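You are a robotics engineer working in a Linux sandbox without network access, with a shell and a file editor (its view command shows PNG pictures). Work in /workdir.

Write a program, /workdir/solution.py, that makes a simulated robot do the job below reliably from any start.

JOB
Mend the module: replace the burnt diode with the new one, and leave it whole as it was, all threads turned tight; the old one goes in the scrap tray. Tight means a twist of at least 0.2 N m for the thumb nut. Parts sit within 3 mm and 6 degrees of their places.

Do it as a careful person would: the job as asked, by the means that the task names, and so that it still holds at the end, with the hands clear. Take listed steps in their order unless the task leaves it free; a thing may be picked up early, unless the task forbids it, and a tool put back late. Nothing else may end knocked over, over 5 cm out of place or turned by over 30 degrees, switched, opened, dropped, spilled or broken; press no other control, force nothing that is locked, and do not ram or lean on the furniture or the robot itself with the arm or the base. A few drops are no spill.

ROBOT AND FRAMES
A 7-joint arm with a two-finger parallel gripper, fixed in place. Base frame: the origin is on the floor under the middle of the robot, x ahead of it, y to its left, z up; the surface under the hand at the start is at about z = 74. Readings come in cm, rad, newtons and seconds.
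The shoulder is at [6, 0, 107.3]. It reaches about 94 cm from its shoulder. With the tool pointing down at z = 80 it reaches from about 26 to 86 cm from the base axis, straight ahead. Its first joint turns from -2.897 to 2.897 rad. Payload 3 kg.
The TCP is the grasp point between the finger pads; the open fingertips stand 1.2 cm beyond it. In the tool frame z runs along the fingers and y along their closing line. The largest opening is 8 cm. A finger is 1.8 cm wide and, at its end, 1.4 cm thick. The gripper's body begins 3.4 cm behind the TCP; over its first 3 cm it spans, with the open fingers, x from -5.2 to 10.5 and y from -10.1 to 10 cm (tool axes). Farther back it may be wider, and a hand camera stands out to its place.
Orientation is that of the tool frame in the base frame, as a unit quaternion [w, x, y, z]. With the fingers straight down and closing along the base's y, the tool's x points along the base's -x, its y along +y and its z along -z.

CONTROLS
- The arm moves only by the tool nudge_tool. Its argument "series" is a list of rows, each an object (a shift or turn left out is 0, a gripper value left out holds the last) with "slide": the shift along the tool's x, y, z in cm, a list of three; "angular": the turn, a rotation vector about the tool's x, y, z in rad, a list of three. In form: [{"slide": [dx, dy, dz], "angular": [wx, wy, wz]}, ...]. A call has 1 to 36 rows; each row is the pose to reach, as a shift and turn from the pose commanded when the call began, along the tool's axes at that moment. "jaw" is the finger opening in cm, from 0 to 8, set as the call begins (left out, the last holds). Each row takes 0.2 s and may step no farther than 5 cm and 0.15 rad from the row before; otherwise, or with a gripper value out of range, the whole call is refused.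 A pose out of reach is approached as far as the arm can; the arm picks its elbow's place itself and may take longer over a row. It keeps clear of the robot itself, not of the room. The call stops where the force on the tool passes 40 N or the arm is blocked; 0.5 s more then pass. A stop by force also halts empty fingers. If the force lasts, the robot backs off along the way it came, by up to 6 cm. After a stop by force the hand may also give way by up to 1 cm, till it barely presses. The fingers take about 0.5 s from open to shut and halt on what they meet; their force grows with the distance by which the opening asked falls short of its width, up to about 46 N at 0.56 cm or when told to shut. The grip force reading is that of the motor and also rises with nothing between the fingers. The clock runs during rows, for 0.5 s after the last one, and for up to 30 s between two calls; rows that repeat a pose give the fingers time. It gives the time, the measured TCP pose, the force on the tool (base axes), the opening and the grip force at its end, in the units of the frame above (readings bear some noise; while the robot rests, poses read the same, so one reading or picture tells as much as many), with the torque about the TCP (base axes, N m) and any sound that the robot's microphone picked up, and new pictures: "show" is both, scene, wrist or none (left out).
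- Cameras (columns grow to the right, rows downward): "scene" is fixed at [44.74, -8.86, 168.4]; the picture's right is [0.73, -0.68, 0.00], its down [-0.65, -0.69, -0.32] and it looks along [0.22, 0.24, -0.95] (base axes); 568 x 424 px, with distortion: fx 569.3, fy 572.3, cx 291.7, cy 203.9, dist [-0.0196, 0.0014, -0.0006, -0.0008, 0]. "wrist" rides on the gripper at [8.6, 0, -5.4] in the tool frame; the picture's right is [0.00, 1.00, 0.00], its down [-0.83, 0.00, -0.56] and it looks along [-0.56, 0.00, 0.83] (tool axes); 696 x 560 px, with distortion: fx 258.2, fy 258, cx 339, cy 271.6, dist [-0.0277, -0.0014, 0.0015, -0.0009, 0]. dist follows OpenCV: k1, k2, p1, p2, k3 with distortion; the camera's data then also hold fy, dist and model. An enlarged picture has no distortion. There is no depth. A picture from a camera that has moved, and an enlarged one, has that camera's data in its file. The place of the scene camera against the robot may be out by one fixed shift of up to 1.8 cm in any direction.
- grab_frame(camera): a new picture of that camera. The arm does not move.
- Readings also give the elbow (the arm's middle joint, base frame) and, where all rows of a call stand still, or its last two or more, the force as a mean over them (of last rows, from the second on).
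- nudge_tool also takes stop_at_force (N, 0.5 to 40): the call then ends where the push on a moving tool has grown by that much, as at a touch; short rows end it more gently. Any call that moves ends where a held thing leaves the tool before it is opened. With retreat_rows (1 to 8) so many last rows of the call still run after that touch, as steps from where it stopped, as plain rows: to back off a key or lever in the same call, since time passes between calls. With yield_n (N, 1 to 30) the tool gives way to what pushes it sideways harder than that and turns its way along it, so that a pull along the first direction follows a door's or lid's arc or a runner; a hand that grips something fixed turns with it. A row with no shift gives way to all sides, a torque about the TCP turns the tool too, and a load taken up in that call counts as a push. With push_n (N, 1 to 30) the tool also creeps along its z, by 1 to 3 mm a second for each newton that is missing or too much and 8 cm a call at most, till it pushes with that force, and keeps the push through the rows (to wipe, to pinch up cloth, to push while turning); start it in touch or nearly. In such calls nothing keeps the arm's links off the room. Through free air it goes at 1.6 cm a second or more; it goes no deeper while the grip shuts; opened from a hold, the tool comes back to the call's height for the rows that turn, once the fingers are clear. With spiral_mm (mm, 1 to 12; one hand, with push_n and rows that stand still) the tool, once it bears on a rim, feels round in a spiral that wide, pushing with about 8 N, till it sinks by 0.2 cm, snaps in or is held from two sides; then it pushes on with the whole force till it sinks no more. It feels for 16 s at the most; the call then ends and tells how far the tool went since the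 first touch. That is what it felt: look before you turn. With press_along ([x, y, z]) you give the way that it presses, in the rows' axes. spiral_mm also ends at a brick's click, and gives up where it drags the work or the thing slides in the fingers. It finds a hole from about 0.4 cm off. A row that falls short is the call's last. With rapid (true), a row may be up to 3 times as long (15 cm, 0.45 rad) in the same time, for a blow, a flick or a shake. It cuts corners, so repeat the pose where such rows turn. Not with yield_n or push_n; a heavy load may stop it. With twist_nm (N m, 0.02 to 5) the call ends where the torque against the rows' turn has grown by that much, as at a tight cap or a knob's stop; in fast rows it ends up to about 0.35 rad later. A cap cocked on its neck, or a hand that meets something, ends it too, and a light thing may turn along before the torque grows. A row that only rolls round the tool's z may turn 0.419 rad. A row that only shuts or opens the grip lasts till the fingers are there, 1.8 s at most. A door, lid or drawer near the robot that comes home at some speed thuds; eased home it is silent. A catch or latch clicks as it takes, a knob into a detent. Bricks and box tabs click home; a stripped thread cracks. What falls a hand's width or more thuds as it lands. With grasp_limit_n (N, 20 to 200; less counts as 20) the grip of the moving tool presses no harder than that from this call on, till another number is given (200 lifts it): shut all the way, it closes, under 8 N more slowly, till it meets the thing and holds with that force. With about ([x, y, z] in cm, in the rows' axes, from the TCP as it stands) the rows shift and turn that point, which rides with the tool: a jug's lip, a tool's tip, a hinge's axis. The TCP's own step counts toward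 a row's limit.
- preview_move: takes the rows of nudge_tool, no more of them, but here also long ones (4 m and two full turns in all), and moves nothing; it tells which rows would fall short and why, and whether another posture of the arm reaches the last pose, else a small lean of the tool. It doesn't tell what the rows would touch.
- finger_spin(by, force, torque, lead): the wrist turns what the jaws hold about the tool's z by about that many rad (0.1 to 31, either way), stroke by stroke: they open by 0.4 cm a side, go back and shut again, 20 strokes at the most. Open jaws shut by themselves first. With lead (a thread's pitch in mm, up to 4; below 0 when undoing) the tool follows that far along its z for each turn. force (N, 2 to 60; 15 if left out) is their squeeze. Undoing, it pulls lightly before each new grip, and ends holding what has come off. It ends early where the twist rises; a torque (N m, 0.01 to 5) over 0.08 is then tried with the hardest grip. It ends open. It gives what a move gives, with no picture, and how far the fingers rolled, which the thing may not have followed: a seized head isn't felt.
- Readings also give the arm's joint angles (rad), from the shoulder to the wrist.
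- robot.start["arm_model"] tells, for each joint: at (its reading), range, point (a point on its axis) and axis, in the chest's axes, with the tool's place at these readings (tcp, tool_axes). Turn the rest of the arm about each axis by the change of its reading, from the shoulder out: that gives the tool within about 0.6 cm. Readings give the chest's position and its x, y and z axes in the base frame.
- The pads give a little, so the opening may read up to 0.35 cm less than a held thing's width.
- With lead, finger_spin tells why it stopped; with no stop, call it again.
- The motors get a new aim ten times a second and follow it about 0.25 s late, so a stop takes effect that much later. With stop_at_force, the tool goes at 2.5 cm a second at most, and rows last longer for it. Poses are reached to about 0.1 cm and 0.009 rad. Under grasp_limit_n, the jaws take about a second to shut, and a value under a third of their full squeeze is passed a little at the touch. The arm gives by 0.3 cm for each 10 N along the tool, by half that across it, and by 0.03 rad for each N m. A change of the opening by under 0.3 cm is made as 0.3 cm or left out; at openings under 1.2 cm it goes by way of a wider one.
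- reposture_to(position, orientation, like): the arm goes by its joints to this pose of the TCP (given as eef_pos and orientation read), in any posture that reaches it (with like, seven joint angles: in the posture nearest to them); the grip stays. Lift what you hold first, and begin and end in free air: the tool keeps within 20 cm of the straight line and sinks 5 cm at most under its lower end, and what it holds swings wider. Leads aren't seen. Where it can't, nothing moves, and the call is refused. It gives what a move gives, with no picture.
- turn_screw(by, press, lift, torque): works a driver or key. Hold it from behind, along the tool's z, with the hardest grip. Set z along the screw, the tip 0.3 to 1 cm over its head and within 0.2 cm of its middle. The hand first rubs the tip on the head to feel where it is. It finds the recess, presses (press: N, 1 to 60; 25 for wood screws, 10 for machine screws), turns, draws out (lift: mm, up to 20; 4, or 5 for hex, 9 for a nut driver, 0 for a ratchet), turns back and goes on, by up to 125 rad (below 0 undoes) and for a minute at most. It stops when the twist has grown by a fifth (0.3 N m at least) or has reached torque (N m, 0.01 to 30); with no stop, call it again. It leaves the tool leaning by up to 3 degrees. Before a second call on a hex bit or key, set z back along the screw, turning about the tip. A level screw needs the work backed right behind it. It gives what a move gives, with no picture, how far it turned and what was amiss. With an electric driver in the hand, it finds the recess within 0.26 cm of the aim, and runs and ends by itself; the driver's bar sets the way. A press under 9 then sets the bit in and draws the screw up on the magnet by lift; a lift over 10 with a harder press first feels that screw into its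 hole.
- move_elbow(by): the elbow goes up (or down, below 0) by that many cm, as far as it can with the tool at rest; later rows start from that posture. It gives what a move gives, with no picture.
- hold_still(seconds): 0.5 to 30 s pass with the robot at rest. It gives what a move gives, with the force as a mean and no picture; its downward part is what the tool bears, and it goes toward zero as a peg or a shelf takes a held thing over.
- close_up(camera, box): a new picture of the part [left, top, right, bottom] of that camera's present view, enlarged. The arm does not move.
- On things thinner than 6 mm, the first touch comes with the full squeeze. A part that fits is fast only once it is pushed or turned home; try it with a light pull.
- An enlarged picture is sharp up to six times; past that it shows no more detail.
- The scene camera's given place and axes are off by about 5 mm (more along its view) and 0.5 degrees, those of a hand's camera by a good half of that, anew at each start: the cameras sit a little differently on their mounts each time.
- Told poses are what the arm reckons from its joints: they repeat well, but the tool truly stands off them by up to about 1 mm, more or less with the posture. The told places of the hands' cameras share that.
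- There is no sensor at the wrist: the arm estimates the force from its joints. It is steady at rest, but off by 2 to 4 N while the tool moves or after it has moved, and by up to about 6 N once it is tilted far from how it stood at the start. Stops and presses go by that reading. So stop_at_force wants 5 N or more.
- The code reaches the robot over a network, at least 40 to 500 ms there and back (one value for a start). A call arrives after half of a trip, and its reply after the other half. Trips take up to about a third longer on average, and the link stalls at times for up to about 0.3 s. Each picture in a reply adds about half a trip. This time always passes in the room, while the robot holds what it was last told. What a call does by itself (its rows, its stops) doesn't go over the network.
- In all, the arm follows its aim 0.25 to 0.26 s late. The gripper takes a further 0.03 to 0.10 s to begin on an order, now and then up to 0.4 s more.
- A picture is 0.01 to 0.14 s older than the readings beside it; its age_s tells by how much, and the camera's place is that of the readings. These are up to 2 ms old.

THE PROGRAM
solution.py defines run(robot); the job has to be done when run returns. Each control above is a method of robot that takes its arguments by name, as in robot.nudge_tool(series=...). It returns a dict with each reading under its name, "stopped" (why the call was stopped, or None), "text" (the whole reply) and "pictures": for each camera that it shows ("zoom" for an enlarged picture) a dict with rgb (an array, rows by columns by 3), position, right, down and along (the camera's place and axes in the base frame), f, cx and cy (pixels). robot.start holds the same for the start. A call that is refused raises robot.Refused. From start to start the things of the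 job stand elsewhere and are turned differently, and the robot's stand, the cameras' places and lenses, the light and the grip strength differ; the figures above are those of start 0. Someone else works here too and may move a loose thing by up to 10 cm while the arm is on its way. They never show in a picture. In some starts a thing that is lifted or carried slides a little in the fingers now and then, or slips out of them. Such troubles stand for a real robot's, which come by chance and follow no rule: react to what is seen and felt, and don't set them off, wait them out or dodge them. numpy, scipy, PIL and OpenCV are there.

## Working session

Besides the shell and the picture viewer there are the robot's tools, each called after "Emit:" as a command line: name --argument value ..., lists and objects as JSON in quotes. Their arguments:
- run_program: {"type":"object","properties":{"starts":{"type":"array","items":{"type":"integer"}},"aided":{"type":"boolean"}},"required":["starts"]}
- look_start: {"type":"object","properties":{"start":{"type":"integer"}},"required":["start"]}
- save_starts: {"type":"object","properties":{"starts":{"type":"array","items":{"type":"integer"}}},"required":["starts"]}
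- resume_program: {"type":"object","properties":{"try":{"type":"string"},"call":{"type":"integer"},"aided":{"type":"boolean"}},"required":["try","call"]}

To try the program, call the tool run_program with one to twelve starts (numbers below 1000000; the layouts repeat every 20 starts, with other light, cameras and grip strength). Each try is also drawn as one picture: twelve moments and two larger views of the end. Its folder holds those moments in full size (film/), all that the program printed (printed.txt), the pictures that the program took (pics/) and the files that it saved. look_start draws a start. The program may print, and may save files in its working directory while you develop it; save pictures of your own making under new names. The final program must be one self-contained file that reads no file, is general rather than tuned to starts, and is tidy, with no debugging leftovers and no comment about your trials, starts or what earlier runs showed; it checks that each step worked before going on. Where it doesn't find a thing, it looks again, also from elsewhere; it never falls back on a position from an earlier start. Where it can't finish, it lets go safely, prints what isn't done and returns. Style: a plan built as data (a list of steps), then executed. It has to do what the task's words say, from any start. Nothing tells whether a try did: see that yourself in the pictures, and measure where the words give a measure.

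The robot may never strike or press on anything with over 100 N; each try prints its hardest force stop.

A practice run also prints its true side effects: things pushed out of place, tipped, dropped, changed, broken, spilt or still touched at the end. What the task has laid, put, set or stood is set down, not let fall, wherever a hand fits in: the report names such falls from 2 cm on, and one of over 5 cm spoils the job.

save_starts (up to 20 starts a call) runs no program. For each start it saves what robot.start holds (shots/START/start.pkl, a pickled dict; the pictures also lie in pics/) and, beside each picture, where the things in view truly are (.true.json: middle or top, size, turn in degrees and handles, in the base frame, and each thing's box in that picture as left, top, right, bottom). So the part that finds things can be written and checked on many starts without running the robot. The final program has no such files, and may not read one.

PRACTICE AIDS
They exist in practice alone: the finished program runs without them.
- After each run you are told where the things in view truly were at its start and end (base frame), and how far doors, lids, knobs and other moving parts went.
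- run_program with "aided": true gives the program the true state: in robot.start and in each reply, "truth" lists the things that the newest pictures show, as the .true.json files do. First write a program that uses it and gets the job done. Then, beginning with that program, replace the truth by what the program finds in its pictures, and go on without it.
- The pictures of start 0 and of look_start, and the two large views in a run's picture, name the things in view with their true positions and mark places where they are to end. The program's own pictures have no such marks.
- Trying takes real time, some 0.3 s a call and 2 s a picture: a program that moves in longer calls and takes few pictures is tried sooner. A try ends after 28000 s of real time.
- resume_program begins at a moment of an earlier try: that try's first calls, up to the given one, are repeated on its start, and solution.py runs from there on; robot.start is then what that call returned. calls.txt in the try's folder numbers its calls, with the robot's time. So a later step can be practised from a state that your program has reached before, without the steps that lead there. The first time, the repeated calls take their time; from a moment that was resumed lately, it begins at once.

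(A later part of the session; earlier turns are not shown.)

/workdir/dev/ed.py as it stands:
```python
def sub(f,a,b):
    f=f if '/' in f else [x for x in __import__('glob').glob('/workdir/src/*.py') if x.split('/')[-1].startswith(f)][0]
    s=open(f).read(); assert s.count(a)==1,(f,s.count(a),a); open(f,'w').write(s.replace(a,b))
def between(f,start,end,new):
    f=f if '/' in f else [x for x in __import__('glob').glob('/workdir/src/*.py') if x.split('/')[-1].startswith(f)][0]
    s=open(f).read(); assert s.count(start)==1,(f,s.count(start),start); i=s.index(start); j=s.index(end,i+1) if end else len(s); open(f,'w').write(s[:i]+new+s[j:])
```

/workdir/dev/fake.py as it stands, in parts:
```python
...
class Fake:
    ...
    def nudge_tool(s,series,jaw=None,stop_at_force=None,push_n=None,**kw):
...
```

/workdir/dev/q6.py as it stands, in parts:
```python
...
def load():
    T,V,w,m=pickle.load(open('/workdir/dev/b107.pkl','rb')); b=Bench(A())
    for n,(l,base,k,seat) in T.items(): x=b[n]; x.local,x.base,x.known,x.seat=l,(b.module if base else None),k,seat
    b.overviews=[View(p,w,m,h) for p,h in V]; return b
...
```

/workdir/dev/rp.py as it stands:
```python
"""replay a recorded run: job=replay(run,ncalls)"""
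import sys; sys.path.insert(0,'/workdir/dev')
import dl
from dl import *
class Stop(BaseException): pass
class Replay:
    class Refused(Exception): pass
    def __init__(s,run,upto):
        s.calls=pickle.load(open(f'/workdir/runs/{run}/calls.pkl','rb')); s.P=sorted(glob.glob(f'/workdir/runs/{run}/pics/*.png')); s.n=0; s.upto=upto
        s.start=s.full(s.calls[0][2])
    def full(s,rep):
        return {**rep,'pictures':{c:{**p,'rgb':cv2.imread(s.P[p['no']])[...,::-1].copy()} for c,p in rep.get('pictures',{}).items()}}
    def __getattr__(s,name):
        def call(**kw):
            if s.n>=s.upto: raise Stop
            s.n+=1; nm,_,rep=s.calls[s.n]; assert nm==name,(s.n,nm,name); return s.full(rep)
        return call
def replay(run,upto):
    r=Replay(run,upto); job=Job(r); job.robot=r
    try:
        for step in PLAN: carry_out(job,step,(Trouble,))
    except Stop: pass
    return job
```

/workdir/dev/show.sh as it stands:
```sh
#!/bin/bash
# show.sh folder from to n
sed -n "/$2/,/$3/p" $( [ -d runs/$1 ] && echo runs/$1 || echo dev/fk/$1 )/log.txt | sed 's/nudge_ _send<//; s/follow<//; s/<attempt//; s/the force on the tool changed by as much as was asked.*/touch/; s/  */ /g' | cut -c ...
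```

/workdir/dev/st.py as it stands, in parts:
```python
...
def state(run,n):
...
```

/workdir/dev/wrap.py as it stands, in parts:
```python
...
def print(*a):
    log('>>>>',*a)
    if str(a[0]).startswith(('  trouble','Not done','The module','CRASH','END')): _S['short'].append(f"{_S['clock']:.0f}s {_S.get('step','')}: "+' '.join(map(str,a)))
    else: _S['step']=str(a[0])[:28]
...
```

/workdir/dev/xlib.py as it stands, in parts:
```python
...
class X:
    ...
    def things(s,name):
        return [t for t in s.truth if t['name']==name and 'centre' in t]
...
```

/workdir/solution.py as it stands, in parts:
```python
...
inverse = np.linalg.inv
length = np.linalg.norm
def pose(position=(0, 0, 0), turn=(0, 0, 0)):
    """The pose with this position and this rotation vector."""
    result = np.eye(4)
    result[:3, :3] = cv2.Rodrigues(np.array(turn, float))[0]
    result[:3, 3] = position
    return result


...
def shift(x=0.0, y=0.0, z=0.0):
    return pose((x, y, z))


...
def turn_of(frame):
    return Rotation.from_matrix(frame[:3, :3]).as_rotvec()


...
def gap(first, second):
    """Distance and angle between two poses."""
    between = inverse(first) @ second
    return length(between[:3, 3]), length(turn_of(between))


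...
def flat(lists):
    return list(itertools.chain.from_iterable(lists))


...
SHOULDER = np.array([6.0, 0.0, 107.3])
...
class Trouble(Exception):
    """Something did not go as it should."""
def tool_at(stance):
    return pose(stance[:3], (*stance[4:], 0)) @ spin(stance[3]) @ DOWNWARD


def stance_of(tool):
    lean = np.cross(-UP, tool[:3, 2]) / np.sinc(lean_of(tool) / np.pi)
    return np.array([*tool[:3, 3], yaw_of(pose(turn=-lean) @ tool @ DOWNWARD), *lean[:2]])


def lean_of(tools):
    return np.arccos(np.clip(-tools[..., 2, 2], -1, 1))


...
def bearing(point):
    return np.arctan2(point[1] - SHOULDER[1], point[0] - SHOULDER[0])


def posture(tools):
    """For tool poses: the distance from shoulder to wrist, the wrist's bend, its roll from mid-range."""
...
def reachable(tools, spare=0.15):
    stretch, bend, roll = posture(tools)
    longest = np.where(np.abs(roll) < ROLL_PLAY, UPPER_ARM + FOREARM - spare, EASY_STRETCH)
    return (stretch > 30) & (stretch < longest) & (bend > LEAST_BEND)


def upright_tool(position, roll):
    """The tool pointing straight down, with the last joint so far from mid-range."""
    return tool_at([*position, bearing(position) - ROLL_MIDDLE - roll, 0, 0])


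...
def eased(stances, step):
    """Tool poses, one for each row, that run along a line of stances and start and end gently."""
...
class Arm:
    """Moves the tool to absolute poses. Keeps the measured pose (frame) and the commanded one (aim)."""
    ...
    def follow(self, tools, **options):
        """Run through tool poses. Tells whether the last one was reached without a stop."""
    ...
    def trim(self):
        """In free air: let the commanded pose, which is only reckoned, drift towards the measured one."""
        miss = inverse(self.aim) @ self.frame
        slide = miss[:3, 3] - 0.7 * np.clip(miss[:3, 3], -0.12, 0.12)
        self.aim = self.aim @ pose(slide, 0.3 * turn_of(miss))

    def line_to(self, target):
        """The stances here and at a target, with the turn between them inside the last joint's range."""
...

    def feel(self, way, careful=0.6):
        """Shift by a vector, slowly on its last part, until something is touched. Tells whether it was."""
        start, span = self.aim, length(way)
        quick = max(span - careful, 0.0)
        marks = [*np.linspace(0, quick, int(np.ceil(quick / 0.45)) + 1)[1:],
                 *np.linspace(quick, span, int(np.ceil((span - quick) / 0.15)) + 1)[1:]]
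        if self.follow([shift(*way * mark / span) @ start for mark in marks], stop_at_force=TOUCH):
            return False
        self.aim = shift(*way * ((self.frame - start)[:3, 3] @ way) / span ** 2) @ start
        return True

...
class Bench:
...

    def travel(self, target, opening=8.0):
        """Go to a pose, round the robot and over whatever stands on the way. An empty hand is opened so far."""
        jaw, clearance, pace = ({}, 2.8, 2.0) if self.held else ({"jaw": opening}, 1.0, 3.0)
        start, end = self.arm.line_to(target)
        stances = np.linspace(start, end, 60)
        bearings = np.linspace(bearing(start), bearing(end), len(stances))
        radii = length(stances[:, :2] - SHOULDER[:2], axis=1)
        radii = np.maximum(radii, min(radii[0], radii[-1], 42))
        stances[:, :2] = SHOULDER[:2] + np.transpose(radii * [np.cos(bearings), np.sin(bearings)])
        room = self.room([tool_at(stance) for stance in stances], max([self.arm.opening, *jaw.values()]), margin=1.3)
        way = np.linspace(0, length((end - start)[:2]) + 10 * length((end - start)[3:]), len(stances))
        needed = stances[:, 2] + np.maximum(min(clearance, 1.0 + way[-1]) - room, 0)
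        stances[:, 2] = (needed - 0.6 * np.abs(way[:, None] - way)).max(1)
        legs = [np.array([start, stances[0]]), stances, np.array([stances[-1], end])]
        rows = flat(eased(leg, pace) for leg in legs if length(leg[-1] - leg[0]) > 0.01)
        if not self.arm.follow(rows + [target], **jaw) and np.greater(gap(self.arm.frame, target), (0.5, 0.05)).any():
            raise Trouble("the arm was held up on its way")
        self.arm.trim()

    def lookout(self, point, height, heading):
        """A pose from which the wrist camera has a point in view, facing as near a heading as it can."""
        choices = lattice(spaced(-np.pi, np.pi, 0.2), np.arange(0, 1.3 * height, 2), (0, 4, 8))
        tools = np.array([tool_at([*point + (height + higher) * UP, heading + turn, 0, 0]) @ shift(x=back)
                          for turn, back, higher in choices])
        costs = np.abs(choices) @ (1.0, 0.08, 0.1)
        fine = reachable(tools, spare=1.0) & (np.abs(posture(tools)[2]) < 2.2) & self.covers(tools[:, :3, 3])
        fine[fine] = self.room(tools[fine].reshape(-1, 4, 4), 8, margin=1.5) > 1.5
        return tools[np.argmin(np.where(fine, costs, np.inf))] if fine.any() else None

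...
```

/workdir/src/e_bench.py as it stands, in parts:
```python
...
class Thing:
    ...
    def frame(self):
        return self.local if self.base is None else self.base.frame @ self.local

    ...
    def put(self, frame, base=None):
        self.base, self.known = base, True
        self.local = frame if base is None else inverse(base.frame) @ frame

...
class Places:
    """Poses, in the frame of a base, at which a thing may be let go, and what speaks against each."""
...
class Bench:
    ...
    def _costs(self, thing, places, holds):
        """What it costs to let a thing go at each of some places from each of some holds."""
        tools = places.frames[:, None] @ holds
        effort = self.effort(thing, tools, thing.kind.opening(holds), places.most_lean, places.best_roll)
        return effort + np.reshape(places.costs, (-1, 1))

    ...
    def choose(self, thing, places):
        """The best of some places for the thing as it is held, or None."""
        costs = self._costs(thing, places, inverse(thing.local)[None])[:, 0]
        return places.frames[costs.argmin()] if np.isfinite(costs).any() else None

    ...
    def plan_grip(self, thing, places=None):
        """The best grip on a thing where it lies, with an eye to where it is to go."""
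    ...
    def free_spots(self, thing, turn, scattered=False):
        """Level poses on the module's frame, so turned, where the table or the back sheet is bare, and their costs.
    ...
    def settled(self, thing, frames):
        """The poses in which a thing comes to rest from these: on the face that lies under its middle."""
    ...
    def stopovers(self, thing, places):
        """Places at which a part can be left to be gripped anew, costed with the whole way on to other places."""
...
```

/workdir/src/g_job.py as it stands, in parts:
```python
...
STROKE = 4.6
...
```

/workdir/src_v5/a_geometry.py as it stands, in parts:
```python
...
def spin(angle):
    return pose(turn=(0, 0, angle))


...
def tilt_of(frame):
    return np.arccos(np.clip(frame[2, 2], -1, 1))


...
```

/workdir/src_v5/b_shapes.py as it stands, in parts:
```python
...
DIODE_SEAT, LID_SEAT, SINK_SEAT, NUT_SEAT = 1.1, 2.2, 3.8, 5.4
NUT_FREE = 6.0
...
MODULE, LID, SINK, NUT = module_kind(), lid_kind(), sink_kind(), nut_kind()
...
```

```bash
cd /workdir; dev/show.sh 039_start135 "DROP burnt" "XXXX" 200 190 | grep -v "_dfollow" | head -24; echo; dev/show.sh 039_start132 "DROP new" "XXXX" 200 190 | grep -v "fit _identify" | head -44
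```

```text
[ 452.5 #170] !!!! DROP burnt diode [48.99 42.26 82.49]
[ 455.0 #172] >>>> trouble: induced drop
[ 455.0 #172] put burnt diode lose<recover [ 51.39 39.31 79.6 0.13 0.25 -84.73] err [ 1.39 -3.2 6.35] yaw -37.7 tilt 90
[ 456.5 #173] set_jaw<let_go 2 {'jaw': 3.92} [51.42 39.28 82.49] F [-0.8, 0.5, -0.5] w 3.92 0.0 q7 -0.705
[ 477.6 #182] fit _fit_seated<_identify<find pic [43, 44] share 0.00 change [ 0. 0. 0. 0. 0. -0.] 0.0s
[ 477.6 #182] fit _identify<find<locate pic [43, 44] share 0.67 change [ 0.01 0.01 -0.03 -4.47 -4.48 -2.38] 0.1s
[ 477.6 #182] fit _identify<find<locate pic [43, 44] share 0.66 change [-0. -0. 0. 0. 0. 0.09] 0.1s
[ 477.6 #182] fit _identify<find<locate pic [43, 44] share 0.62 change [ 0.03 -0.02 -0.03 -4.35 -4.44 -2.81] 0.1s
[ 477.6 #182] fit _identify<find<locate pic [43, 44] share 0.62 change [-0. -0. 0. -0. -0. -0.03] 0.1s
[ 477.6 #182] fit _identify<find<locate pic [43, 44] share 0.54 change [ 0.01 -0.21 0.26 -3.04 -0.44 -3.71] 0.1s
[ 477.6 #182] fit _identify<find<locate pic [43, 44] share 0.44 change [ 0.06 -0.26 0. 0. -0. 7.03] 0.1s
[ 477.6 #182] fit _identify<find<locate pic [43, 44] share 0.36 change [-0.02 -0.25 0.18 2.97 -3.51 2.25] 0.1s
[ 477.6 #182] put burnt diode note<_identify<find [ 49.1 41.59 74.6 -84.64 36.12 -36.12] err [0.07 0.02 0. ] yaw 0.8 tilt 90
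[ 483.8 #184] fit fit_simplest<_fit_loose<check pic [45] share 0.30 change [-0.35 0.35 0. 0. -0. 1.13] 0.1s
[ 504.2 #192] fit _fit_seated<_identify<find pic [48, 49] share 0.00 change [ 0. 0. 0. 0. 0. -0.] 0.0s
[ 504.2 #192] fit _identify<find<locate pic [48, 49] share 0.67 change [-0.01 -0. 0. -1.22 -0.54 -0.59] 0.1s
[ 504.2 #192] fit _identify<find<locate pic [48, 49] share 0.67 change [-0.01 -0. 0. 0. -0. 0.04] 0.1s
[ 504.2 #192] fit _identify<find<locate pic [48, 49] share 0.60 change [-0. -0.01 -0.01 -1.22 -0.44 -1.13] 0.1s
[ 504.2 #192] fit _identify<find<locate pic [48, 49] share 0.62 change [-0.01 -0.01 0. 0. -0. -0.2 ] 0.1s
[ 504.2 #192] fit _identify<find<locate pic [48, 49] share 0.51 change [-0.02 -0.01 0.05 -0.07 -1.63 -0.63] 0.1s
[ 504.2 #192] fit _identify<find<locate pic [48, 49] share 0.37 change [-0.07 -0.01 0. -0. -0. 0.34] 0.1s
[ 504.2 #192] fit _identify<find<locate pic [48, 49] share 0.59 change [-0.02 0.01 -0.01 -0.92 -0.94 -1.91] 0.1s
[ 504.2 #192] fit _identify<find<locate pic [48, 49] share 0.59 change [-0.02 0. 0. -0. 0. -0.89] 0.1s
[ 504.2 #192] put burnt diode note<_identify<find [ 49.09 41.6 74.6 -84.63 36.16 -36.16] err [0.06 0.03 0. ] yaw 0.7 tilt 90

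[ 481.4 #180] !!!! DROP new diode [74.7 39.62 81.6 ]
[ 483.0 #181] _dfollow 2 {'jaw': 2.62} [74.72 39.63 81.61] F [-0.7, -1.2, -0.1] w 2.61 0.2 q7 -0.03
[ 484.3 #182] _dfollow 2 {} [71.12 38.88 82.56] F [0.0, -2.4, -0.6] w 2.61 0.0 q7 0.031
[ 484.3 #182] >>>> trouble: induced drop
[ 484.3 #182] put new diode lose<recover [ 71.33 39.06 79.77 -0.52 0.8 -146.76] err [-13.45 4.35 6.52] yaw 80.2 tilt 90
[ 485.9 #183] set_jaw<let_go 2 {'jaw': 3.91} [71.09 38.91 82.48] F [-0.4, -1.0, -0.7] w 3.93 0.0 q7 0.03
[ 488.4 #184] _dfollow 8 {} [71.05 38.9 86.57] F [1.9, -0.9, -1.0] w 3.93 0.0 q7 0.026
[ 491.6 #185] _dfollow 11 {'jaw': 8.0} [71.39 39.05 86.58] F [-0.1, -2.4, -2.7] w 7.99 0.0 q7 0.588
[ 496.0 #187] _dfollow 14 {'jaw': 8.0} [71.39 39.01 86.53] F [1.1, -0.2, -1.2] w 7.99 0.0 q7 -0.798
[ 502.9 #189] _dfollow 14 {'jaw': 8.0} [71.32 39.08 90.58] F [0.8, -1.3, -1.0] w 7.99 0.1 q7 0.6
[ 507.4 #191] _dfollow 14 {'jaw': 8.0} [71.39 39.02 90.55] F [0.3, -1.4, -1.4] w 7.99 0.0 q7 -0.805
[ 515.0 #193] _dfollow 14 {'jaw': 8.0} [73.2 39.69 85.74] F [0.8, -1.0, -0.1] w 7.99 0.1 q7 0.593
[ 519.4 #195] _dfollow 14 {'jaw': 8.0} [73.21 39.69 85.74] F [0.7, -0.2, -0.6] w 7.99 0.0 q7 -0.81
[ 519.4 #196] fit _fit_seated<_identify<find pic [50, 51] share 0.00 change [-0. 0. 0. 0. 0. 0.] 0.0s
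[ 526.2 #197] _dfollow 14 {'jaw': 8.0} [71.38 39.06 95.56] F [-0.4, -1.9, -1.6] w 7.99 0.1 q7 0.6
[ 530.7 #199] _dfollow 14 {'jaw': 8.0} [71.32 39.01 95.52] F [0.8, -0.6, -0.2] w 7.99 0.2 q7 -0.812
[ 538.6 #201] _dfollow 14 {'jaw': 8.0} [72.59 37.29 86.07] F [-2.1, -0.9, -1.4] w 7.99 0.1 q7 0.595
[ 543.1 #203] _dfollow 14 {'jaw': 8.0} [72.57 37.27 86.03] F [-0.2, -2.0, -1.6] w 7.99 0.0 q7 -0.801
[ 543.1 #204] fit _fit_seated<_identify<find pic [54, 55] share 0.00 change [-0. 0. 0. 0. 0. 0.] 0.0s
[ 549.3 #205] _dfollow 15 {'jaw': 8.0} [76.99 35.96 84.09] F [-0.5, -1.2, -1.4] w 7.99 0.1 q7 0.649
[ 553.5 #207] _dfollow 13 {'jaw': 8.0} [80.4 25.42 84.06] F [-0.4, -0.9, -0.6] w 7.99 0.1 q7 -0.717
[ 553.5 #208] fit _fit_seated<_identify<find pic [56, 57] share 0.00 change [-0. 0. 0. 0. 0. 0.] 0.0s
[ 553.5 #208] put new diode note<_identify<find [83.9 33.86 74.6 43.16 99.62 99.62] err [0.08 0.08 0. ] yaw 0.1 tilt 90
[ 560.2 #209] _dfollow 10 {'jaw': 8.0} [62.19 24.57 86.01] F [1.3, 0.4, -1.0] w 7.99 0.2 q7 -0.991
[ 560.2 #210] fit inspect<bring<seat pic [58] share 0.85 change [-0.02 0.01 0. 0. 0. 0.01] 0.1s
[ 560.2 #210] put module inspect<bring<seat [ 62.18 24.61 74. -0. -0. -91.06] err [0.08 0.01 0.05] yaw -0.1 tilt 0
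[ 560.2 #210] >>>> trouble: the fingers can't get at the new diode
[ 563.1 #211] set_jaw<let_go 2 {'jaw': 8} [62.2 24.58 86. ] F [1.4, 0.5, -1.0] w 7.99 0.1 q7 -0.991
[ 565.7 #212] _dfollow 8 {} [62.15 24.57 89.98] F [0.9, -1.4, -2.9] w 7.99 0.0 q7 -1.012
[ 567.8 #213] _dfollow 6 {'jaw': 8.0} [62.16 24.6 85.96] F [1.0, 0.3, -0.9] w 7.99 0.1 q7 -0.998
[ 567.8 #214] fit inspect<bring<seat pic [59] share 0.85 change [-0.01 -0.02 0. 0. 0. 0.01] 0.1s
[ 567.8 #214] put module inspect<bring<seat [ 62.17 24.58 74. -0. -0. -91.04] err [ 0.07 -0.02 0.05] yaw -0.0 tilt 0
[ 567.8 #214] >>>> trouble: the fingers can't get at the new diode
[ 570.6 #215] set_jaw<let_go 2 {'jaw': 8} [62.16 24.6 85.97] F [1.1, 0.3, -0.7] w 7.99 0.0 q7 -0.998
[ 573.1 #216] _dfollow 8 {} [62.14 24.59 90.02] F [1.6, -2.2, -2.1] w 7.99 0.0 q7 -1.019
[ 575.2 #217] _dfollow 6 {'jaw': 8.0} [62.18 24.6 86.02] F [0.6, -0.7, -0.8] w 7.99 0.0 q7 -0.99
[ 575.2 #218] fit inspect<bring<seat pic [60] share 0.88 change [ 0. 0.02 0. 0. 0. -0.02] 0.1s
[ 575.2 #218] put module inspect<bring<seat [ 62.17 24.61 74. -0. -0. -91.06] err [0.07 0.01 0.05] yaw -0.1 tilt 0
[ 575.2 #218] >>>> trouble: the fingers can't get at the new diode
[ 578.0 #219] set_jaw<let_go 2 {'jaw': 8} [62.18 24.6 86.03] F [0.7, -0.7, -0.9] w 7.99 0.1 q7 -0.99
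[ 580.5 #220] _dfollow 8 {} [62.15 24.6 89.99] F [-0.2, -0.3, -1.5] w 7.99 0.1 q7 -1.011
[ 582.7 #221] _dfollow 6 {'jaw': 8.0} [62.2 24.63 86.06] F [-0.1, -0.8, -1.6] w 7.99 0.0 q7 -0.998
[ 582.7 #222] fit inspect<bring<seat pic [61] share 0.88 change [ 0.03 0. 0. 0. 0. -0.01] 0.1s
[ 582.7 #222] put module inspect<bring<seat [ 62.2 24.61 74. -0. -0. -91.07] err [0.1 0.01 0.05] yaw -0.1 tilt 0
```

```bash
cd /workdir; python - <<'E'
import pickle, numpy as np
c=pickle.load(open('/workdir/runs/039_start131/calls.pkl','rb'))
for i in (286,287,288,292):
    n,k,r=c[i]; print(i,r['joint angles'],r['elbow'],r['eef_pos'],r['orientation']); print(r['text'][-700:] if i in(287,292) else '')
print([ (j['range']) for j in c[0][2]['arm_model']['joints']] if 'joints' in c[0][2]['arm_model'] else c[0][2]['arm_model'])
E
```

```text
286 [2.258, 0.757, -0.784, 2.546, -0.037, -0.372, 1.009] [-5.99, 23.8, 126.19] [18.39, 49.53, 78.41] [0.279, -0.353, 0.886, 0.111]

287 [2.398, 0.965, -0.426, 1.758, 2.04, -0.576, -3.121] [-13.9, 23.01, 119.1] [-0.05, 58.94, 81.78] [-0.297, 0.907, -0.003, 0.3]
clock: 741.0
eef_pos: [-0.05, 58.94, 81.78]
orientation: [-0.297, 0.907, -0.003, 0.3]
wrist_force: [0.4, -0.4, 0.3]
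wrist_torque: [0.04, -0.23, 0.45]
grip_width: 2.45
finger_force: 43.7
joint angles: [2.398, 0.965, -0.426, 1.758, 2.04, -0.576, -3.121]
elbow: [-13.9, 23.01, 119.1]
out of reach, approached as far as the arm can: row 23 (row 23: the arm would meet the robot's body; short by 0.6 cm and 0.052 rad)
joints allow a turn about the tool's z of: [0.0, -0.524]
chest position: [-0.01, 0.0, 107.3]
chest axes: [[1.0, 0.0, 0.0], [0.0, 1.0, -0.0001], [0.0, 0.0001, 1.0]]
288 [2.393, 0.962, -0.422, 1.756, 2.042, -0.578, -3.124] [-13.81, 23.0, 119.19] [-0.0, 58.92, 81.91] [-0.296, 0.907, -0.004, 0.299]

292 [2.393, 0.965, -0.422, 1.756, 2.04, -0.578, -3.122] [-13.9, 23.09, 119.1] [-0.01, 58.95, 81.79] [-0.296, 0.907, -0.004, 0.299]
clock: 747.5
eef_pos: [-0.01, 58.95, 81.79]
orientation: [-0.296, 0.907, -0.004, 0.299]
wrist_force: [1.3, -0.1, 1.7]
wrist_torque: [-0.09, -0.09, 0.52]
grip_width: 3.74
finger_force: 0.1
joint angles: [2.393, 0.965, -0.422, 1.756, 2.04, -0.578, -3.122]
elbow: [-13.9, 23.09, 119.1]
out of reach, approached as far as the arm can: row 2 (row 2: the arm would meet the robot's body; short by 0.8 cm and 0.0 rad)
joints allow a turn about the tool's z of: [0.0, -0.524]
chest position: [-0.01, -0.01, 107.3]
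chest axes: [[1.0, 0.0, 0.0], [0.0, 1.0, 0.0], [0.0, 0.0, 1.0]]
{'at': [0.81559, -0.22218, 1.05697, 2.25793, 0.22846, 1.00548, 1.73608], 'range': [[-2.86234, 2.86234], [-1.72788, 1.72788], [-2.86234, 2.86234], [0.10472, 3.03687], [-2.86234, 2.86234], [-0.57596, 3.12414], [-3.64774, 2.07694]], 'point': [[6.0, 0.0, 0.0], [6.0, 0.0, 0.0], [1.23, -5.07, 30.82], [-1.29, 2.73, 31.72], [-9.25, 38.65, 17.96], [-9.25, 38.65, 17.96], [-10.71, 47.34, 7.27]], 'axis': [[0.0, 0.0, 1.0], [-0.7281, 0.6854, 0.0], [-0.1511, -0.1605, 0.9754], [-0.9401, -0.2816, -0.192], [-0.1403, 0.8332, -0.5349], [-0.986, -0.1665, -0.0007], [0.0005, 0.0009, -1.0]], 'slides': [False, False, False, False, False, False, False], 'tcp': [-10.7, 47.35, -2.73], 'tool_axes': [[-1.0, -0.0019, -0.0005], [-0.0019, 1.0, 0.0009], [0.0005, 0.0009, -1.0]]}
```

View /workdir/runs/039_start131/film.png

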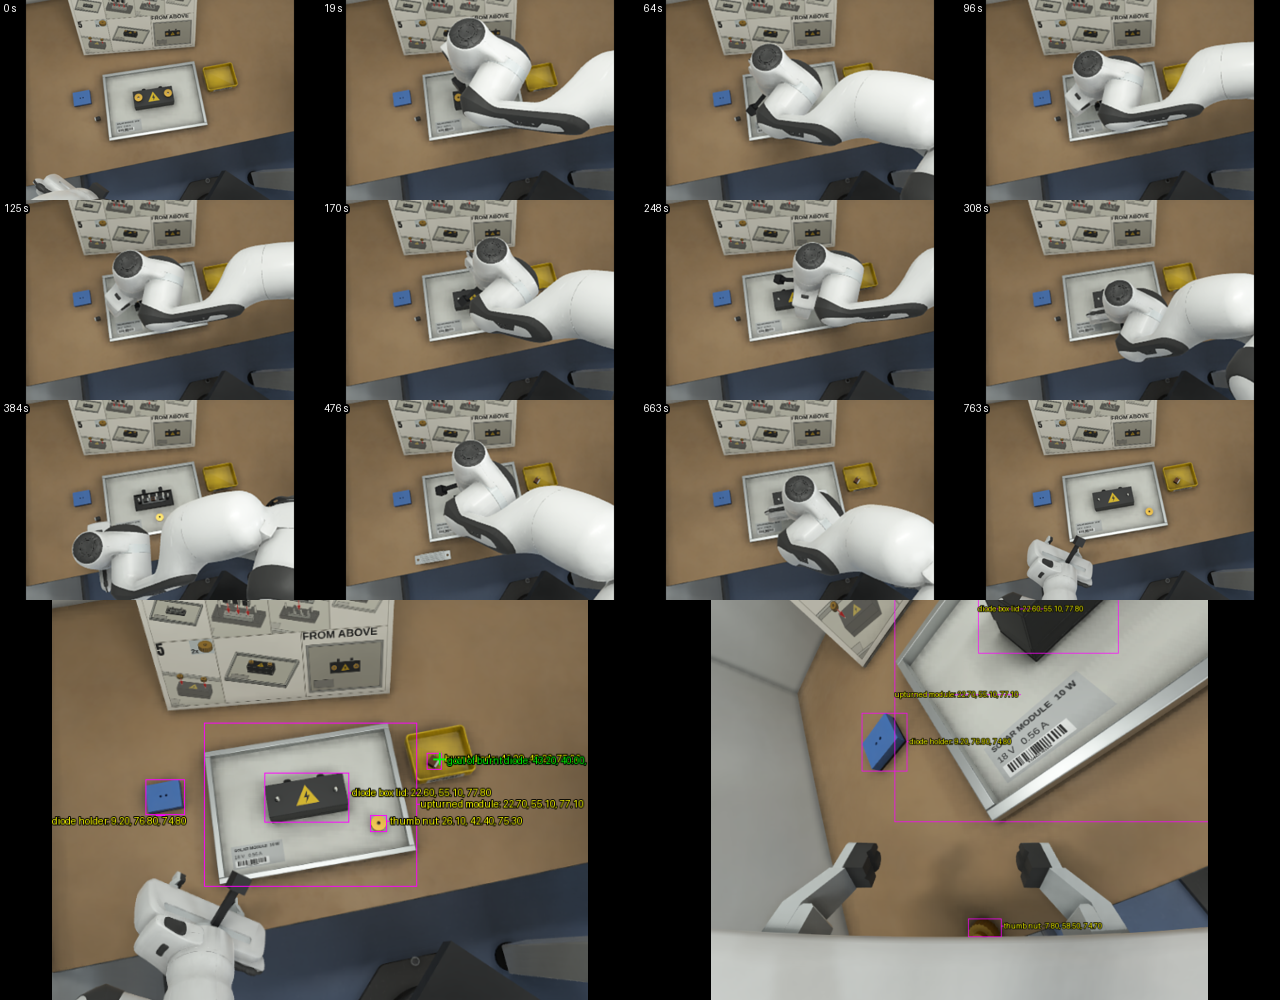

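```bash
cd /workdir; export OMP_NUM_THREADS=1 OPENBLAS_NUM_THREADS=1; cat > dev/x1.py <<'E'

import pickle
def run(robot):
    np.set_printoptions(precision=2,suppress=True)
    c=pickle.load(open('/workdir/runs/039_start131/calls.pkl','rb'))
    arm=Arm(robot); A=arm.frame
    rows=[A@pose(r['slide'],r['angular']) for r in c[287][1]['series']]
    B=rows[-1]; print('A',posture(A),lean_of(A),'B',posture(B),lean_of(B),B[:3,3])
    print(np.array(posture(np.array(rows))).T[::3])
    def ser(T): return [{"slide":list(map(float,s[:3,3])),"angular":list(map(float,turn_of(s)))} for s in inverse(arm.aim)@T]
    print(robot.preview_move(series=ser(rows))['text'][-500:])
    def q(tag,ok): 
        r=robot.nudge_tool(series=[{}]); print(tag,ok,r['joint angles'],r['eef_pos'])
    q('forward',arm.follow(rows))
    k=int(np.argmin([sum(gap(arm.frame,r)*np.array([1,10])) for r in rows]))
    q('back',arm.follow(rows[:k][::-1]+[A]))
    sa,sb=arm.line_to(B); mid=(sa+sb)/2; mid[4:]=0; mid[2]+=6
    r2=eased(np.array([sa,mid,sb]),2.0)
    q('half',arm.follow(r2[:len(r2)//2])); q('via upright',arm.follow(r2[len(r2)//2:]))
    q('down',arm.follow(eased(arm.line_to(shift(z=-2)@arm.aim),1.0)))
E
cat src/[a-d]*.py dev/x1.py > solution.py; sed -n 284,290p runs/039_start131/calls.txt | cut -c1-120
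```

```text
284 727.9 s nudge_tool
285 729.4 s nudge_tool
286 731.5 s nudge_tool
287 741.0 s nudge_tool
288 742.3 s nudge_tool
289 743.6 s nudge_tool
290 744.7 s nudge_tool
```

Emit:
resume_program --try "039_start131" --call 286

```text
start 131: the program crashed; ended at 741 s after 4 calls; force stops 0; side effects: jb nut1 is still touched; picture: runs/040_start131/film.png
truly, at the start (base frame, cm): upturned module middle [22.9, 55.3, 77.1], turned -47.0 degrees; diode box lid middle [22.9, 55.3, 77.8], turned -47.0 degrees; diode middle [6.4, 67.4, 75.3], turned 141.0 degrees; thumb nut middle [19.5, 58.9, 80.1], turned -47.0 degrees; thumb nut middle [26.3, 51.6, 80.1], turned -47.0 degrees; scrap tray top [43.1, 40.0, 74.4], turned -45.0 degrees
truly, at the end (base frame, cm): upturned module middle [22.7, 55.1, 77.1], turned -46.0 degrees; diode box lid middle [22.6, 55.1, 77.8], turned -46.0 degrees; thumb nut middle [26.1, 42.4, 75.3], turned -29.0 degrees; thumb nut middle [0.8, 59.6, 80.9], turned -67.0 degrees; burnt diode middle [42.0, 40.2, 75.0], turned -90.0 degrees; scrap tray top [43.2, 40.0, 74.4], turned -45.0 degrees; diode holder middle [9.2, 76.8, 74.8], turned -45.0 degrees
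A (np.float64(36.891793175067505), np.float64(-0.15746835493951683), np.float64(1.7560422606062627)) 0.6100245133195472 B (np.float64(47.714214632197915), np.float64(0.29527722702388326), np.float64(-0.4217271462806247)) 0.9187849723880127 [-3.91 60.55 80.04]
[[36.74 -0.15  1.75]
 [36.77 -0.14  1.66]
 [37.39 -0.11  1.39]
 [37.86 -0.05  1.1 ]
 [39.07 -0.    0.82]
 [40.6   0.05  0.54]
 [42.15  0.13  0.24]
 [44.19  0.2  -0.05]
 [46.75  0.27 -0.33]]
would fall short: row 23, 24, 25, 26 (row 23: the arm would meet the robot's body; short by 0.6 cm and 0.052 rad; another posture of the arm reaches the last pose)
forward False [2.402, 0.965, -0.435, 1.761, 2.047, -0.567, -3.117] [0.09, 58.92, 81.77]
Traceback (most recent call last):
  File "solution.py", line 1048, in run
    q('back',arm.follow(rows[:k][::-1]+[A]))
             ~~~~~~~~~~^^^^^^^^^^^^^^^^^^^^
  File "solution.py", line 964, in follow
    self._send(steps, **options)
    ~~~~~~~~~~^^^^^^^^^^^^^^^^^^
  File "solution.py", line 957, in _send
    return self._order(self.robot.nudge_tool, self.aim @ pose(*steps[-1]), series=series, **options)
           ~~~~~~~~~~~^^^^^^^^^^^^^^^^^^^^^^^^^^^^^^^^^^^^^^^^^^^^^^^^^^^^^^^^^^^^^^^^^^^^^^^^^^^^^^
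  File "solution.py", line 945, in _order
    reply = control(**arguments)
Refused: row 1 steps farther than a row can; nothing moved
```

```bash
cd /workdir/dev; export OMP_NUM_THREADS=1 OPENBLAS_NUM_THREADS=1; PYTHONPATH=$PYTHONPATH:. python - <<'E'
from ed import *
sub('d_','''def upright_tool(''','''def straightened(tool):
    """Where the wrist is nearly in line with the forearm, a pose just above at which it is well bent; else none."""
    stance = stance_of(shift(z=2) @ tool)
    tools = np.array([tool_at(stance * (1, 1, 1, 1, share, share)) for share in np.linspace(1, 0, 11)])
    bends = posture(tools)[1]
    return list(tools[(bends > 0.45) & reachable(tools)][:int(bends[0] < 0.15)])


def upright_tool(''')
between('e_','    def travel(self','    def lookout(','''    def travel(self, target, opening=8.0):
        """Go to a pose. Long ways are gone with the wrist bent, lest it turn over. An empty hand is opened so far."""
        far = np.greater(gap(self.arm.aim, target), (6, 0.3)).any()
        for tool in (*straightened(self.arm.aim), *straightened(target), target) if far else (target,):
            self._cross(tool, opening)

    def _cross(self, target, opening):
        """Go round the robot and over whatever stands on the way. If held up, go back."""
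        jaw, clearance, pace = ({}, 2.8, 2.0) if self.held else ({"jaw": opening}, 1.0, 3.0)
        start, end = self.arm.line_to(target)
        stances = np.linspace(start, end, 60)
        bearings = np.linspace(bearing(start), bearing(end), len(stances))
        radii = length(stances[:, :2] - SHOULDER[:2], axis=1)
        radii = np.maximum(radii, min(radii[0], radii[-1], 42))
        stances[:, :2] = SHOULDER[:2] + np.transpose(radii * [np.cos(bearings), np.sin(bearings)])
        room = self.room([tool_at(stance) for stance in stances], max([self.arm.opening, *jaw.values()]), margin=1.3)
        way = np.linspace(0, length((end - start)[:2]) + 10 * length((end - start)[3:]), len(stances))
        needed = stances[:, 2] + np.maximum(min(clearance, 1.0 + way[-1]) - room, 0)
        stances[:, 2] = (needed - 0.6 * np.abs(way[:, None] - way)).max(1)
        legs = [np.array([start, stances[0]]), stances, np.array([stances[-1], end])]
        rows = flat(eased(leg, pace) for leg in legs if length(leg[-1] - leg[0]) > 0.01) + [target]
        if not self.arm.follow(rows, **jaw) and np.greater(gap(self.arm.frame, target), (0.5, 0.05)).any():
            self.arm.retrace([tool_at(start), *rows])
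            raise Trouble("the arm was held up on its way")
        self.arm.trim()

''')
sub('d_','''    def feel(self, way''','''    def retrace(self, tools):
        """Go back to the first of some poses from wherever among them the tool was held up."""
        reached = np.argmin([np.dot(gap(self.frame, tool), (1, 10)) for tool in tools])
        back = tools[:max(reached, 1)][::-1]
        self.follow(eased(self.line_to(back[0]), 1.5) + back)

    def feel(self, way''')
E
cat > x1.py <<'E'

import pickle
def run(robot):
    np.set_printoptions(precision=2,suppress=True)
    c=pickle.load(open('/workdir/runs/039_start131/calls.pkl','rb'))
    arm=Arm(robot); A=arm.frame
    rows=[A@pose(r['slide'],r['angular']) for r in c[287][1]['series']]
    B=rows[-1]
    def q(tag,ok): 
        r=robot.nudge_tool(series=[{}]); print(tag,ok,r['joint angles'],r['eef_pos'],np.array(posture(arm.frame)))
    q('forward',arm.follow(rows))
    arm.retrace([A]+rows); q('back',arm.halted)
    b=Bench(arm)
    for T in (*straightened(A),*straightened(B),B,*straightened(B),*straightened(A),A):
        try: b._cross(T,2.0)
        except Trouble as t: print(t)
        q('via',lean_of(T))
E
cd ..; cat src/[a-e]*.py dev/x1.py > solution.py
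```

```text
(no output)
```

Emit:
resume_program --try "039_start131" --call 286

```text
start 131: the program ran to its end; ended at 771 s after 12 calls; force stops 0; side effects: jb nut1 is still touched; picture: runs/041_start131/film.png
truly, at the start (base frame, cm): upturned module middle [22.9, 55.3, 77.1], turned -47.0 degrees; diode box lid middle [22.9, 55.3, 77.8], turned -47.0 degrees; diode middle [6.4, 67.4, 75.3], turned 141.0 degrees; thumb nut middle [19.5, 58.9, 80.1], turned -47.0 degrees; thumb nut middle [26.3, 51.6, 80.1], turned -47.0 degrees; scrap tray top [43.1, 40.0, 74.4], turned -45.0 degrees
truly, at the end (base frame, cm): upturned module middle [22.7, 55.1, 77.1], turned -46.0 degrees; diode box lid middle [22.6, 55.1, 77.8], turned -46.0 degrees; thumb nut middle [26.1, 42.4, 75.3], turned -29.0 degrees; thumb nut middle [19.2, 50.2, 77.4], turned -174.0 degrees; burnt diode middle [42.0, 40.2, 75.0], turned -90.0 degrees; scrap tray top [43.2, 40.0, 74.4], turned -45.0 degrees; scrap tray middle [43.2, 40.0, 75.4], turned -45.0 degrees; diode holder middle [9.2, 76.8, 74.8], turned -45.0 degrees; leaflet middle [43.4, 76.5, 87.3], turned -51.0 degrees
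forward False [2.395, 0.965, -0.424, 1.758, 2.039, -0.574, -3.117] [0.02, 58.94, 81.76] [44.67  0.21 -0.09]
back False [1.719, 0.637, -0.091, 2.423, 0.948, -0.522, -0.073] [18.48, 49.52, 78.49] [36.85 -0.16  1.75]
via 0.12200490266390926 [2.234, 0.579, -0.777, 2.351, 0.878, 0.396, -0.017] [18.46, 49.47, 80.46] [40.75  0.45  1.39]
via 0.9187849723880127 [2.129, 0.644, -0.283, 2.028, -1.518, 0.651, -0.269] [-3.91, 60.54, 80.02] [47.74  0.3  -0.42]
via 0.12200490266390926 [1.267, 0.384, 0.035, 2.405, -0.323, 0.258, 0.845] [18.41, 49.56, 80.49] [40.81  0.45  1.39]
via 0.6100245133195472 [2.354, 0.857, -0.974, 2.513, -0.496, -0.396, 1.466] [18.47, 49.58, 78.47] [36.92 -0.16  1.75]
```

```bash
cd /workdir; grep -n "put .* nut\|trouble\|DROP" runs/039_start136/log.txt | sed -n '/1179/,$p' | sed 's/  */ /g' | cut -c1-170 | grep -v "check_in_hand" | head -40; echo; grep -B9 "slipped" runs/039_start13[57]/log.txt | sed 's/  */ /g; s/nudge_ _send<//; s/follow<//; s/runs.039_start//' | cut -c1-190
```

```text
669:[1179.2 #465] >>>> trouble: it slipped out of the fingers
670:[1179.2 #465] put first nut lose<recover<attempt [ 40.54 66.73 79.37 -179.06 18.1 0.36] err [-0.26 0.03 3.32] yaw 149.5 tilt 180
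686:[1200.1 #475] put first nut note<_identify<find [ 40.83 66.64 76.15 167.02 -67.01 -0.1 ] err [ 0.02 -0.06 0.1 ] yaw 117.3 tilt 180
692:[1210.9 #479] put first nut check<pick<bring [ 40.84 66.64 76.15 167.1 -66.81 -0.1 ] err [ 0.03 -0.06 0.1 ] yaw 117.4 tilt 180
697:[1221.3 #483] put first nut seize<pick<bring hand [ 40.87 66.61 76.15 166.98 -67.2 0. ] err [ 0.07 -0.09 0.1 ] yaw 117.2 tilt 180
706:[1232.8 #488] put first nut leave<set_down<bring [ 40.49 66.7 76.1 -168.33 63.75 -0. ] err [ 0.09 -0.1 0.05] yaw 116.5 tilt 180
714:[1248.4 #494] put first nut check<pick<bring [ 40.52 66.69 76.1 -171.29 55.3 -0. ] err [ 0.02 -0.11 0.05] yaw 122.2 tilt 180
719:[1259.9 #498] put first nut seize<pick<bring hand [ 40.5 66.73 76.1 151.1 -97.68 0.13] err [ 0.1 -0.07 -0.05] yaw 92.2 tilt 180
728:[1275.3 #503] put first nut leave<set_down<bring [ 42.8 46.64 76.1 -179.09 18.03 -0. ] err [ 0.1 -0.06 -0.05] yaw 90.5 tilt 180
736:[1288.7 #509] put first nut check<pick<bring [ 42.78 46.69 76.1 -179.55 12.69 -0. ] err [-0.02 -0.01 0.05] yaw 93.9 tilt 180
741:[1300.3 #513] put first nut seize<pick<bring hand [ 42.76 46.71 76.1 170.12 -58.74 -0.27] err [ 0.06 -0.09 -0.05] yaw 62.9 tilt 180
750:[1312.5 #518] put first nut leave<set_down<bring [ 42.81 46.67 76.1 -179.09 18.04 -0. ] err [ 0.01 -0.03 -0.05] yaw 63.5 tilt 179
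758:[1326.7 #524] put first nut check<pick<bring [ 43. 46.63 76.1 -179.89 6.35 -0. ] err [ 0. -0.07 0.05] yaw 71.0 tilt 180
763:[1337.9 #528] put first nut seize<pick<bring hand [ 43.02 46.63 76.1 179.83 -6.36 -0.15] err [ 0.12 -0.07 -0.05] yaw 70.9 tilt 180
772:[1349.8 #533] put first nut leave<set_down<bring [ 42.81 46.65 76.1 -179.1 18.03 -0. ] err [0.01 0.05 0.05] yaw 70.5 tilt 180
780:[1363.3 #539] put first nut check<pick<bring [ 42.78 46.6 76.1 -179.29 15.99 -0. ] err [-0.02 0. 0.05] yaw 71.8 tilt 180
785:[1373.8 #543] put first nut seize<pick<bring hand [ 42.76 46.61 76.1 179.2 -15.65 -0.43] err [ 0.06 -0.09 -0.05] yaw 72.0 tilt 179
794:[1390.5 #548] put first nut leave<set_down<bring [ 40.52 66.7 76.1 63.75 168.33 -0. ] err [ 0.02 -0.1 -0.05] yaw 72.5 tilt 179
802:[1405.2 #554] put first nut check<pick<bring [ 40.35 66.92 76.1 65.43 167.69 -0. ] err [-0.05 -0.08 0.05] yaw 71.4 tilt 180
807:[1415.5 #558] put first nut seize<pick<bring hand [ 40.32 66.95 76.1 -65.55 -167.64 0.25] err [ 0.01 -0.15 -0.05] yaw 71.3 tilt 180
816:[1427.2 #563] put first nut leave<set_down<bring [ 39.37 67.69 76.1 63.76 168.33 -0. ] err [-0.03 -0.11 -0.05] yaw 71.5 tilt 180
824:[1441.4 #569] put first nut check<pick<bring [ 39.42 67.77 76.1 62.13 168.94 -0. ] err [ 0.02 -0.03 0.05] yaw 72.6 tilt 180
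829:[1451.9 #573] put first nut seize<pick<bring hand [ 39.43 67.77 76.1 -179.14 16.28 -0.2 ] err [ 0.13 -0.03 -0.05] yaw -77.4 tilt 180
838:[1463.4 #578] put first nut leave<set_down<bring [ 39.38 67.69 76.1 -179.09 18.09 -0. ] err [-0.02 -0.01 -0.05] yaw -77.5 tilt 180
846:[1476.8 #584] put first nut check<pick<bring [ 39.4 67.71 76.1 -179.17 17.29 -0. ] err [0.1 0.01 0.05] yaw -77.0 tilt 180
851:[1487.0 #588] put first nut seize<pick<bring hand [ 39.39 67.71 76.1 -179.01 16.92 -0.1 ] err [ 0.1 -0.09 -0.05] yaw -77.8 tilt 179
860:[1498.9 #593] put first nut leave<set_down<bring [ 40.5 66.69 76.1 -179.09 18.03 -0. ] err [-0. -0.11 -0.05] yaw -77.5 tilt 179
863:[1502.9 #595] >>>> trouble: no grip on the first nut suits its place
871:[1517.1 #601] put first nut check<pick<bring [ 40.5 66.67 76.1 -179.71 10.22 -0. ] err [ 0. -0.03 0.05] yaw -72.5 tilt 180
876:[1527.8 #605] put first nut seize<pick<bring hand [ 40.52 66.66 76.1 -170.83 55.93 -0.13] err [ 0.02 -0.14 -0.05] yaw -102.3 tilt 180
885:[1539.7 #610] put first nut leave<set_down<bring [ 40.51 66.71 76.1 -168.32 63.78 -0. ] err [ 0.01 -0.09 -0.05] yaw -102.5 tilt 180
893:[1554.4 #616] put first nut check<pick<bring [ 40.54 66.72 76.1 -167.11 66.88 -0. ] err [ 0.04 -0.08 0.05] yaw -104.6 tilt 180
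898:[1564.9 #620] put first nut seize<pick<bring hand [ 40.55 66.72 76.1 166.98 -67.2 0. ] err [ 0.05 -0.18 -0.05] yaw -103.8 tilt 180
907:[1577.0 #625] put first nut leave<set_down<bring [ 39.38 67.69 76.1 -168.33 63.76 -0. ] err [-0.02 -0.11 -0.05] yaw -104.5 tilt 180
915:[1590.9 #631] put first nut check<pick<bring [ 39.45 67.74 76.1 -166.58 68.2 -0. ] err [ 0.05 -0.06 0.05] yaw -107.5 tilt 180
920:[1601.4 #635] put first nut seize<pick<bring hand [ 39.5 67.73 76.1 -22.67 -178.47 -0.03] err [ 0.1 -0.07 -0.05] yaw 102.5 tilt 180
929:[1613.0 #640] put first nut leave<set_down<bring [ 39.38 67.7 76.1 -18.02 -179.1 0. ] err [ 0.08 -0.1 -0.05] yaw 102.5 tilt 180
937:[1626.5 #646] put first nut check<pick<bring [ 39.21 67.87 76.1 -15.01 -179.37 0. ] err [ 0.01 -0.03 0.05] yaw 105.4 tilt 180
942:[1637.0 #650] put first nut seize<pick<bring hand [ 39.25 67.86 76.1 15.28 179.33 -0.19] err [ 0.15 -0.04 -0.05] yaw 104.3 tilt 180
951:[1649.1 #655] put first nut leave<set_down<bring [ 40.5 66.69 76.1 -18.03 -179.09 0. ] err [ 0.1 -0.11 -0.05] yaw 104.5 tilt 180

135/log.txt-[ 181.8 #67] fit fit_simplest<_fit_loose<check pic [23] share 0.95 change [-0.01 -0.01 0. 0. 0. -0. ] 0.0s
135/log.txt-[ 181.8 #67] put first nut check<pick<put_aside [ 32.54 60.04 79.58 12.22 -6.59 -61.94] err [-0.01 0.05 0.01] yaw 140.9 tilt 14
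135/log.txt-[ 183.8 #68] _dfollow 2 {'jaw': 3.92} [32.45 59.96 85.13] F [-1.5, -1.3, 0.2] w 3.91 0.1 q7 0.754
135/log.txt-[ 185.0 #69] _dfollow 2 {} [32.47 59.91 85.13] F [-0.6, 0.0, 0.2] w 3.91 0.2 q7 0.752
135/log.txt-[ 188.4 #70] _dfollow 13 {'stop_at_force': 6.0} [32.45 59.97 81.14] F [-1.2, -0.7, -0.3] w 3.91 0.0 q7 0.763
135/log.txt-[ 189.9 #71] set_jaw<seize 2 {'jaw': 0} [32.44 59.97 81.11] F [-1.3, -0.7, 0.0] w 2.6 37.8 q7 0.763
135/log.txt-[ 189.9 #71] put first nut seize<pick<put_aside hand [ 32.53 60.04 79.58 12.22 -6.36 -62.06] err [-0.01 0.05 0.01] yaw 140.8 tilt 14
135/log.txt-[ 191.9 #72] _dfollow 6 {} [32.47 59.91 83.1 ] F [-0.1, -0.6, -0.8] w 2.6 38.0 q7 0.757
135/log.txt-[ 196.6 #73] _dfollow 33 {} [29.33 58.48 83.97] F [-0.6, -1.0, -0.1] w 0.0 29.3 q7 -0.552 stopped in row 18: the held thing left the tool; the commanded pose is now the measured 
135/log.txt:[ 196.6 #73] >>>> trouble: it slipped out of the fingers
--
137/log.txt-[ 972.0 #396] fit fit_simplest<_fit_loose<check pic [103] share 0.84 change [ 0.01 0.03 0. -0. -0. 0. ] 0.0s
137/log.txt-[ 972.0 #396] put first nut check<pick<bring [ 24.64 52.01 74. 0. 0. -95.97] err [0.04 0.11 0.05] yaw -64.0 tilt 0
137/log.txt-[ 973.6 #397] _dfollow 2 {'jaw': 3.92} [24.66 51.97 79.54] F [-0.5, 1.4, 0.8] w 3.89 0.1 q7 -0.827
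137/log.txt-[ 974.8 #398] _dfollow 2 {} [24.63 52.02 79.53] F [-0.9, 0.9, 0.2] w 3.89 0.0 q7 -0.815
137/log.txt-[ 978.1 #399] _dfollow 13 {'stop_at_force': 6.0} [24.64 52.03 75.48] F [-0.6, 1.1, -0.4] w 3.89 0.0 q7 -0.819
137/log.txt-[ 979.5 #400] set_jaw<seize 2 {'jaw': 0} [24.64 52.04 75.51] F [-0.6, 1.0, 0.1] w 2.52 44.0 q7 -0.817
137/log.txt-[ 979.5 #400] put first nut seize<pick<bring hand [24.65 52.01 74. -0.08 -0.08 24.08] err [-0.05 0.12 -0.05] yaw 55.1 tilt 1
137/log.txt-[ 981.5 #401] _dfollow 6 {} [24.65 52.01 77.55] F [-0.1, 0.6, -1.7] w 2.52 43.6 q7 -0.831
137/log.txt-[ 983.1 #402] _dfollow 21 {} [25.8 54.4 80.12] F [-0.4, 0.6, 0.3] w 0.0 33.8 q7 -1.063 stopped in row 6: the held thing left the tool; the commanded pose is now the measured one
137/log.txt:[ 983.1 #402] >>>> trouble: it slipped out of the fingers
```

```bash
cd /workdir/dev; export OMP_NUM_THREADS=1 OPENBLAS_NUM_THREADS=1; cat > z3.py <<'E'
from st import *
job=state('039_start136',494); b=job.bench; t=b['first nut']
print({n:(x.known,x.base is not None) for n,x in b.things.items()})
free = shift(z=NUT_FREE - NUT_SEAT) @ t.seat
places = Places(b.module, np.array([free @ spin(turn) for turn in NUT.twins]),most_lean=0.15, best_roll=0.3 - STROKE / 2)
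print('spots',b.free_spots(t,0.0,True)[0][:,:3,3])
for k in range(6):
    S=b.stopovers(t,places); 
    tl=np.degrees([tilt_of(f) for f in S.local]).round()
    if k==0: print({a:round(float(S.costs[tl==a].min()),1) for a in np.unique(tl)})
    g=b.plan_grip(t,places); print('at',t.frame[:3,3],'tilt',np.degrees(tilt_of(t.frame)).round(),'grip lean',lean_of(g.tool).round(2),'cost',round(g.cost,1),'hold lean',lean_of(g.hold).round(2))
    job.arm.frame=job.arm.aim=g.tool; t.put(g.tool@inverse(g.hold),job.arm)
    if b.choose(t,places) is not None: print('done'); break
    S=b.stopovers(t,places); c=b._costs(t,S,inverse(t.local)[None])[:,0]; goal=b.choose(t,S); print('   leave',goal[:3,3],np.degrees(tilt_of(goal)).round(),c.min().round(1),'lean',lean_of(goal@inverse(t.local)).round(2))
    t.put(b.settled(t,[goal])[0])
E
time python z3.py 2>&1 | tail -42
```

```text
{'module': (True, False), 'lid': (True, True), 'heat sink': (True, True), 'first nut': (True, False), 'second nut': (True, True), 'new diode': (True, True), 'burnt diode': (True, False), 'sound diode': (True, True), 'other sound diode': (True, True), 'scrap tray': (np.True_, False), 'holder': (True, False), 'leaflet': (True, False)}
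spots [[-29.   -5.    0. ]
 [-24.5 -12.5   0. ]
 [ 35.5 -12.5   0. ]
 [-24.5 -14.    0. ]
 [  7.   -6.5   0.6]
 [ 41.5  -0.5   0. ]
 [ 38.5  -9.5   0. ]
 [ 41.5 -15.5   0. ]
 [-27.5 -12.5   0. ]
 [ 29.5  -9.5   0. ]
 [-26.   -9.5   0. ]
 [ 41.5 -12.5   0. ]
 [ 43.  -18.5   0. ]
 [-24.5  -6.5   0. ]
 [-24.5  -2.    0. ]
 [ 35.5  -9.5   0. ]]
{np.float64(0.0): 3.6, np.float64(26.0): 4.3, np.float64(90.0): 18.0, np.float64(180.0): 59.6}
at [40.52 66.69 76.1 ] tilt 180.0 grip lean 0.0 cost 1.4 hold lean 3.14
   leave [42.8  46.64 76.4 ] 180.0 59.6 lean 0.0
at [42.8  46.64 76.1 ] tilt 180.0 grip lean 0.09 cost 0.9 hold lean 3.05
   leave [42.8  46.64 76.4 ] 180.0 59.5 lean 0.09
at [42.8  46.64 76.1 ] tilt 180.0 grip lean 0.09 cost 0.9 hold lean 3.05
   leave [42.8  46.64 76.4 ] 180.0 59.5 lean 0.09
at [42.8  46.64 76.1 ] tilt 180.0 grip lean 0.09 cost 0.9 hold lean 3.05
   leave [42.8  46.64 76.4 ] 180.0 59.5 lean 0.09
at [42.8  46.64 76.1 ] tilt 180.0 grip lean 0.09 cost 0.9 hold lean 3.05
   leave [42.8  46.64 76.4 ] 180.0 59.5 lean 0.09
at [42.8  46.64 76.1 ] tilt 180.0 grip lean 0.09 cost 0.9 hold lean 3.05
   leave [42.8  46.64 76.4 ] 180.0 59.5 lean 0.09
real	1m58.795s
user	1m56.822s
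sys	0m1.958s
```

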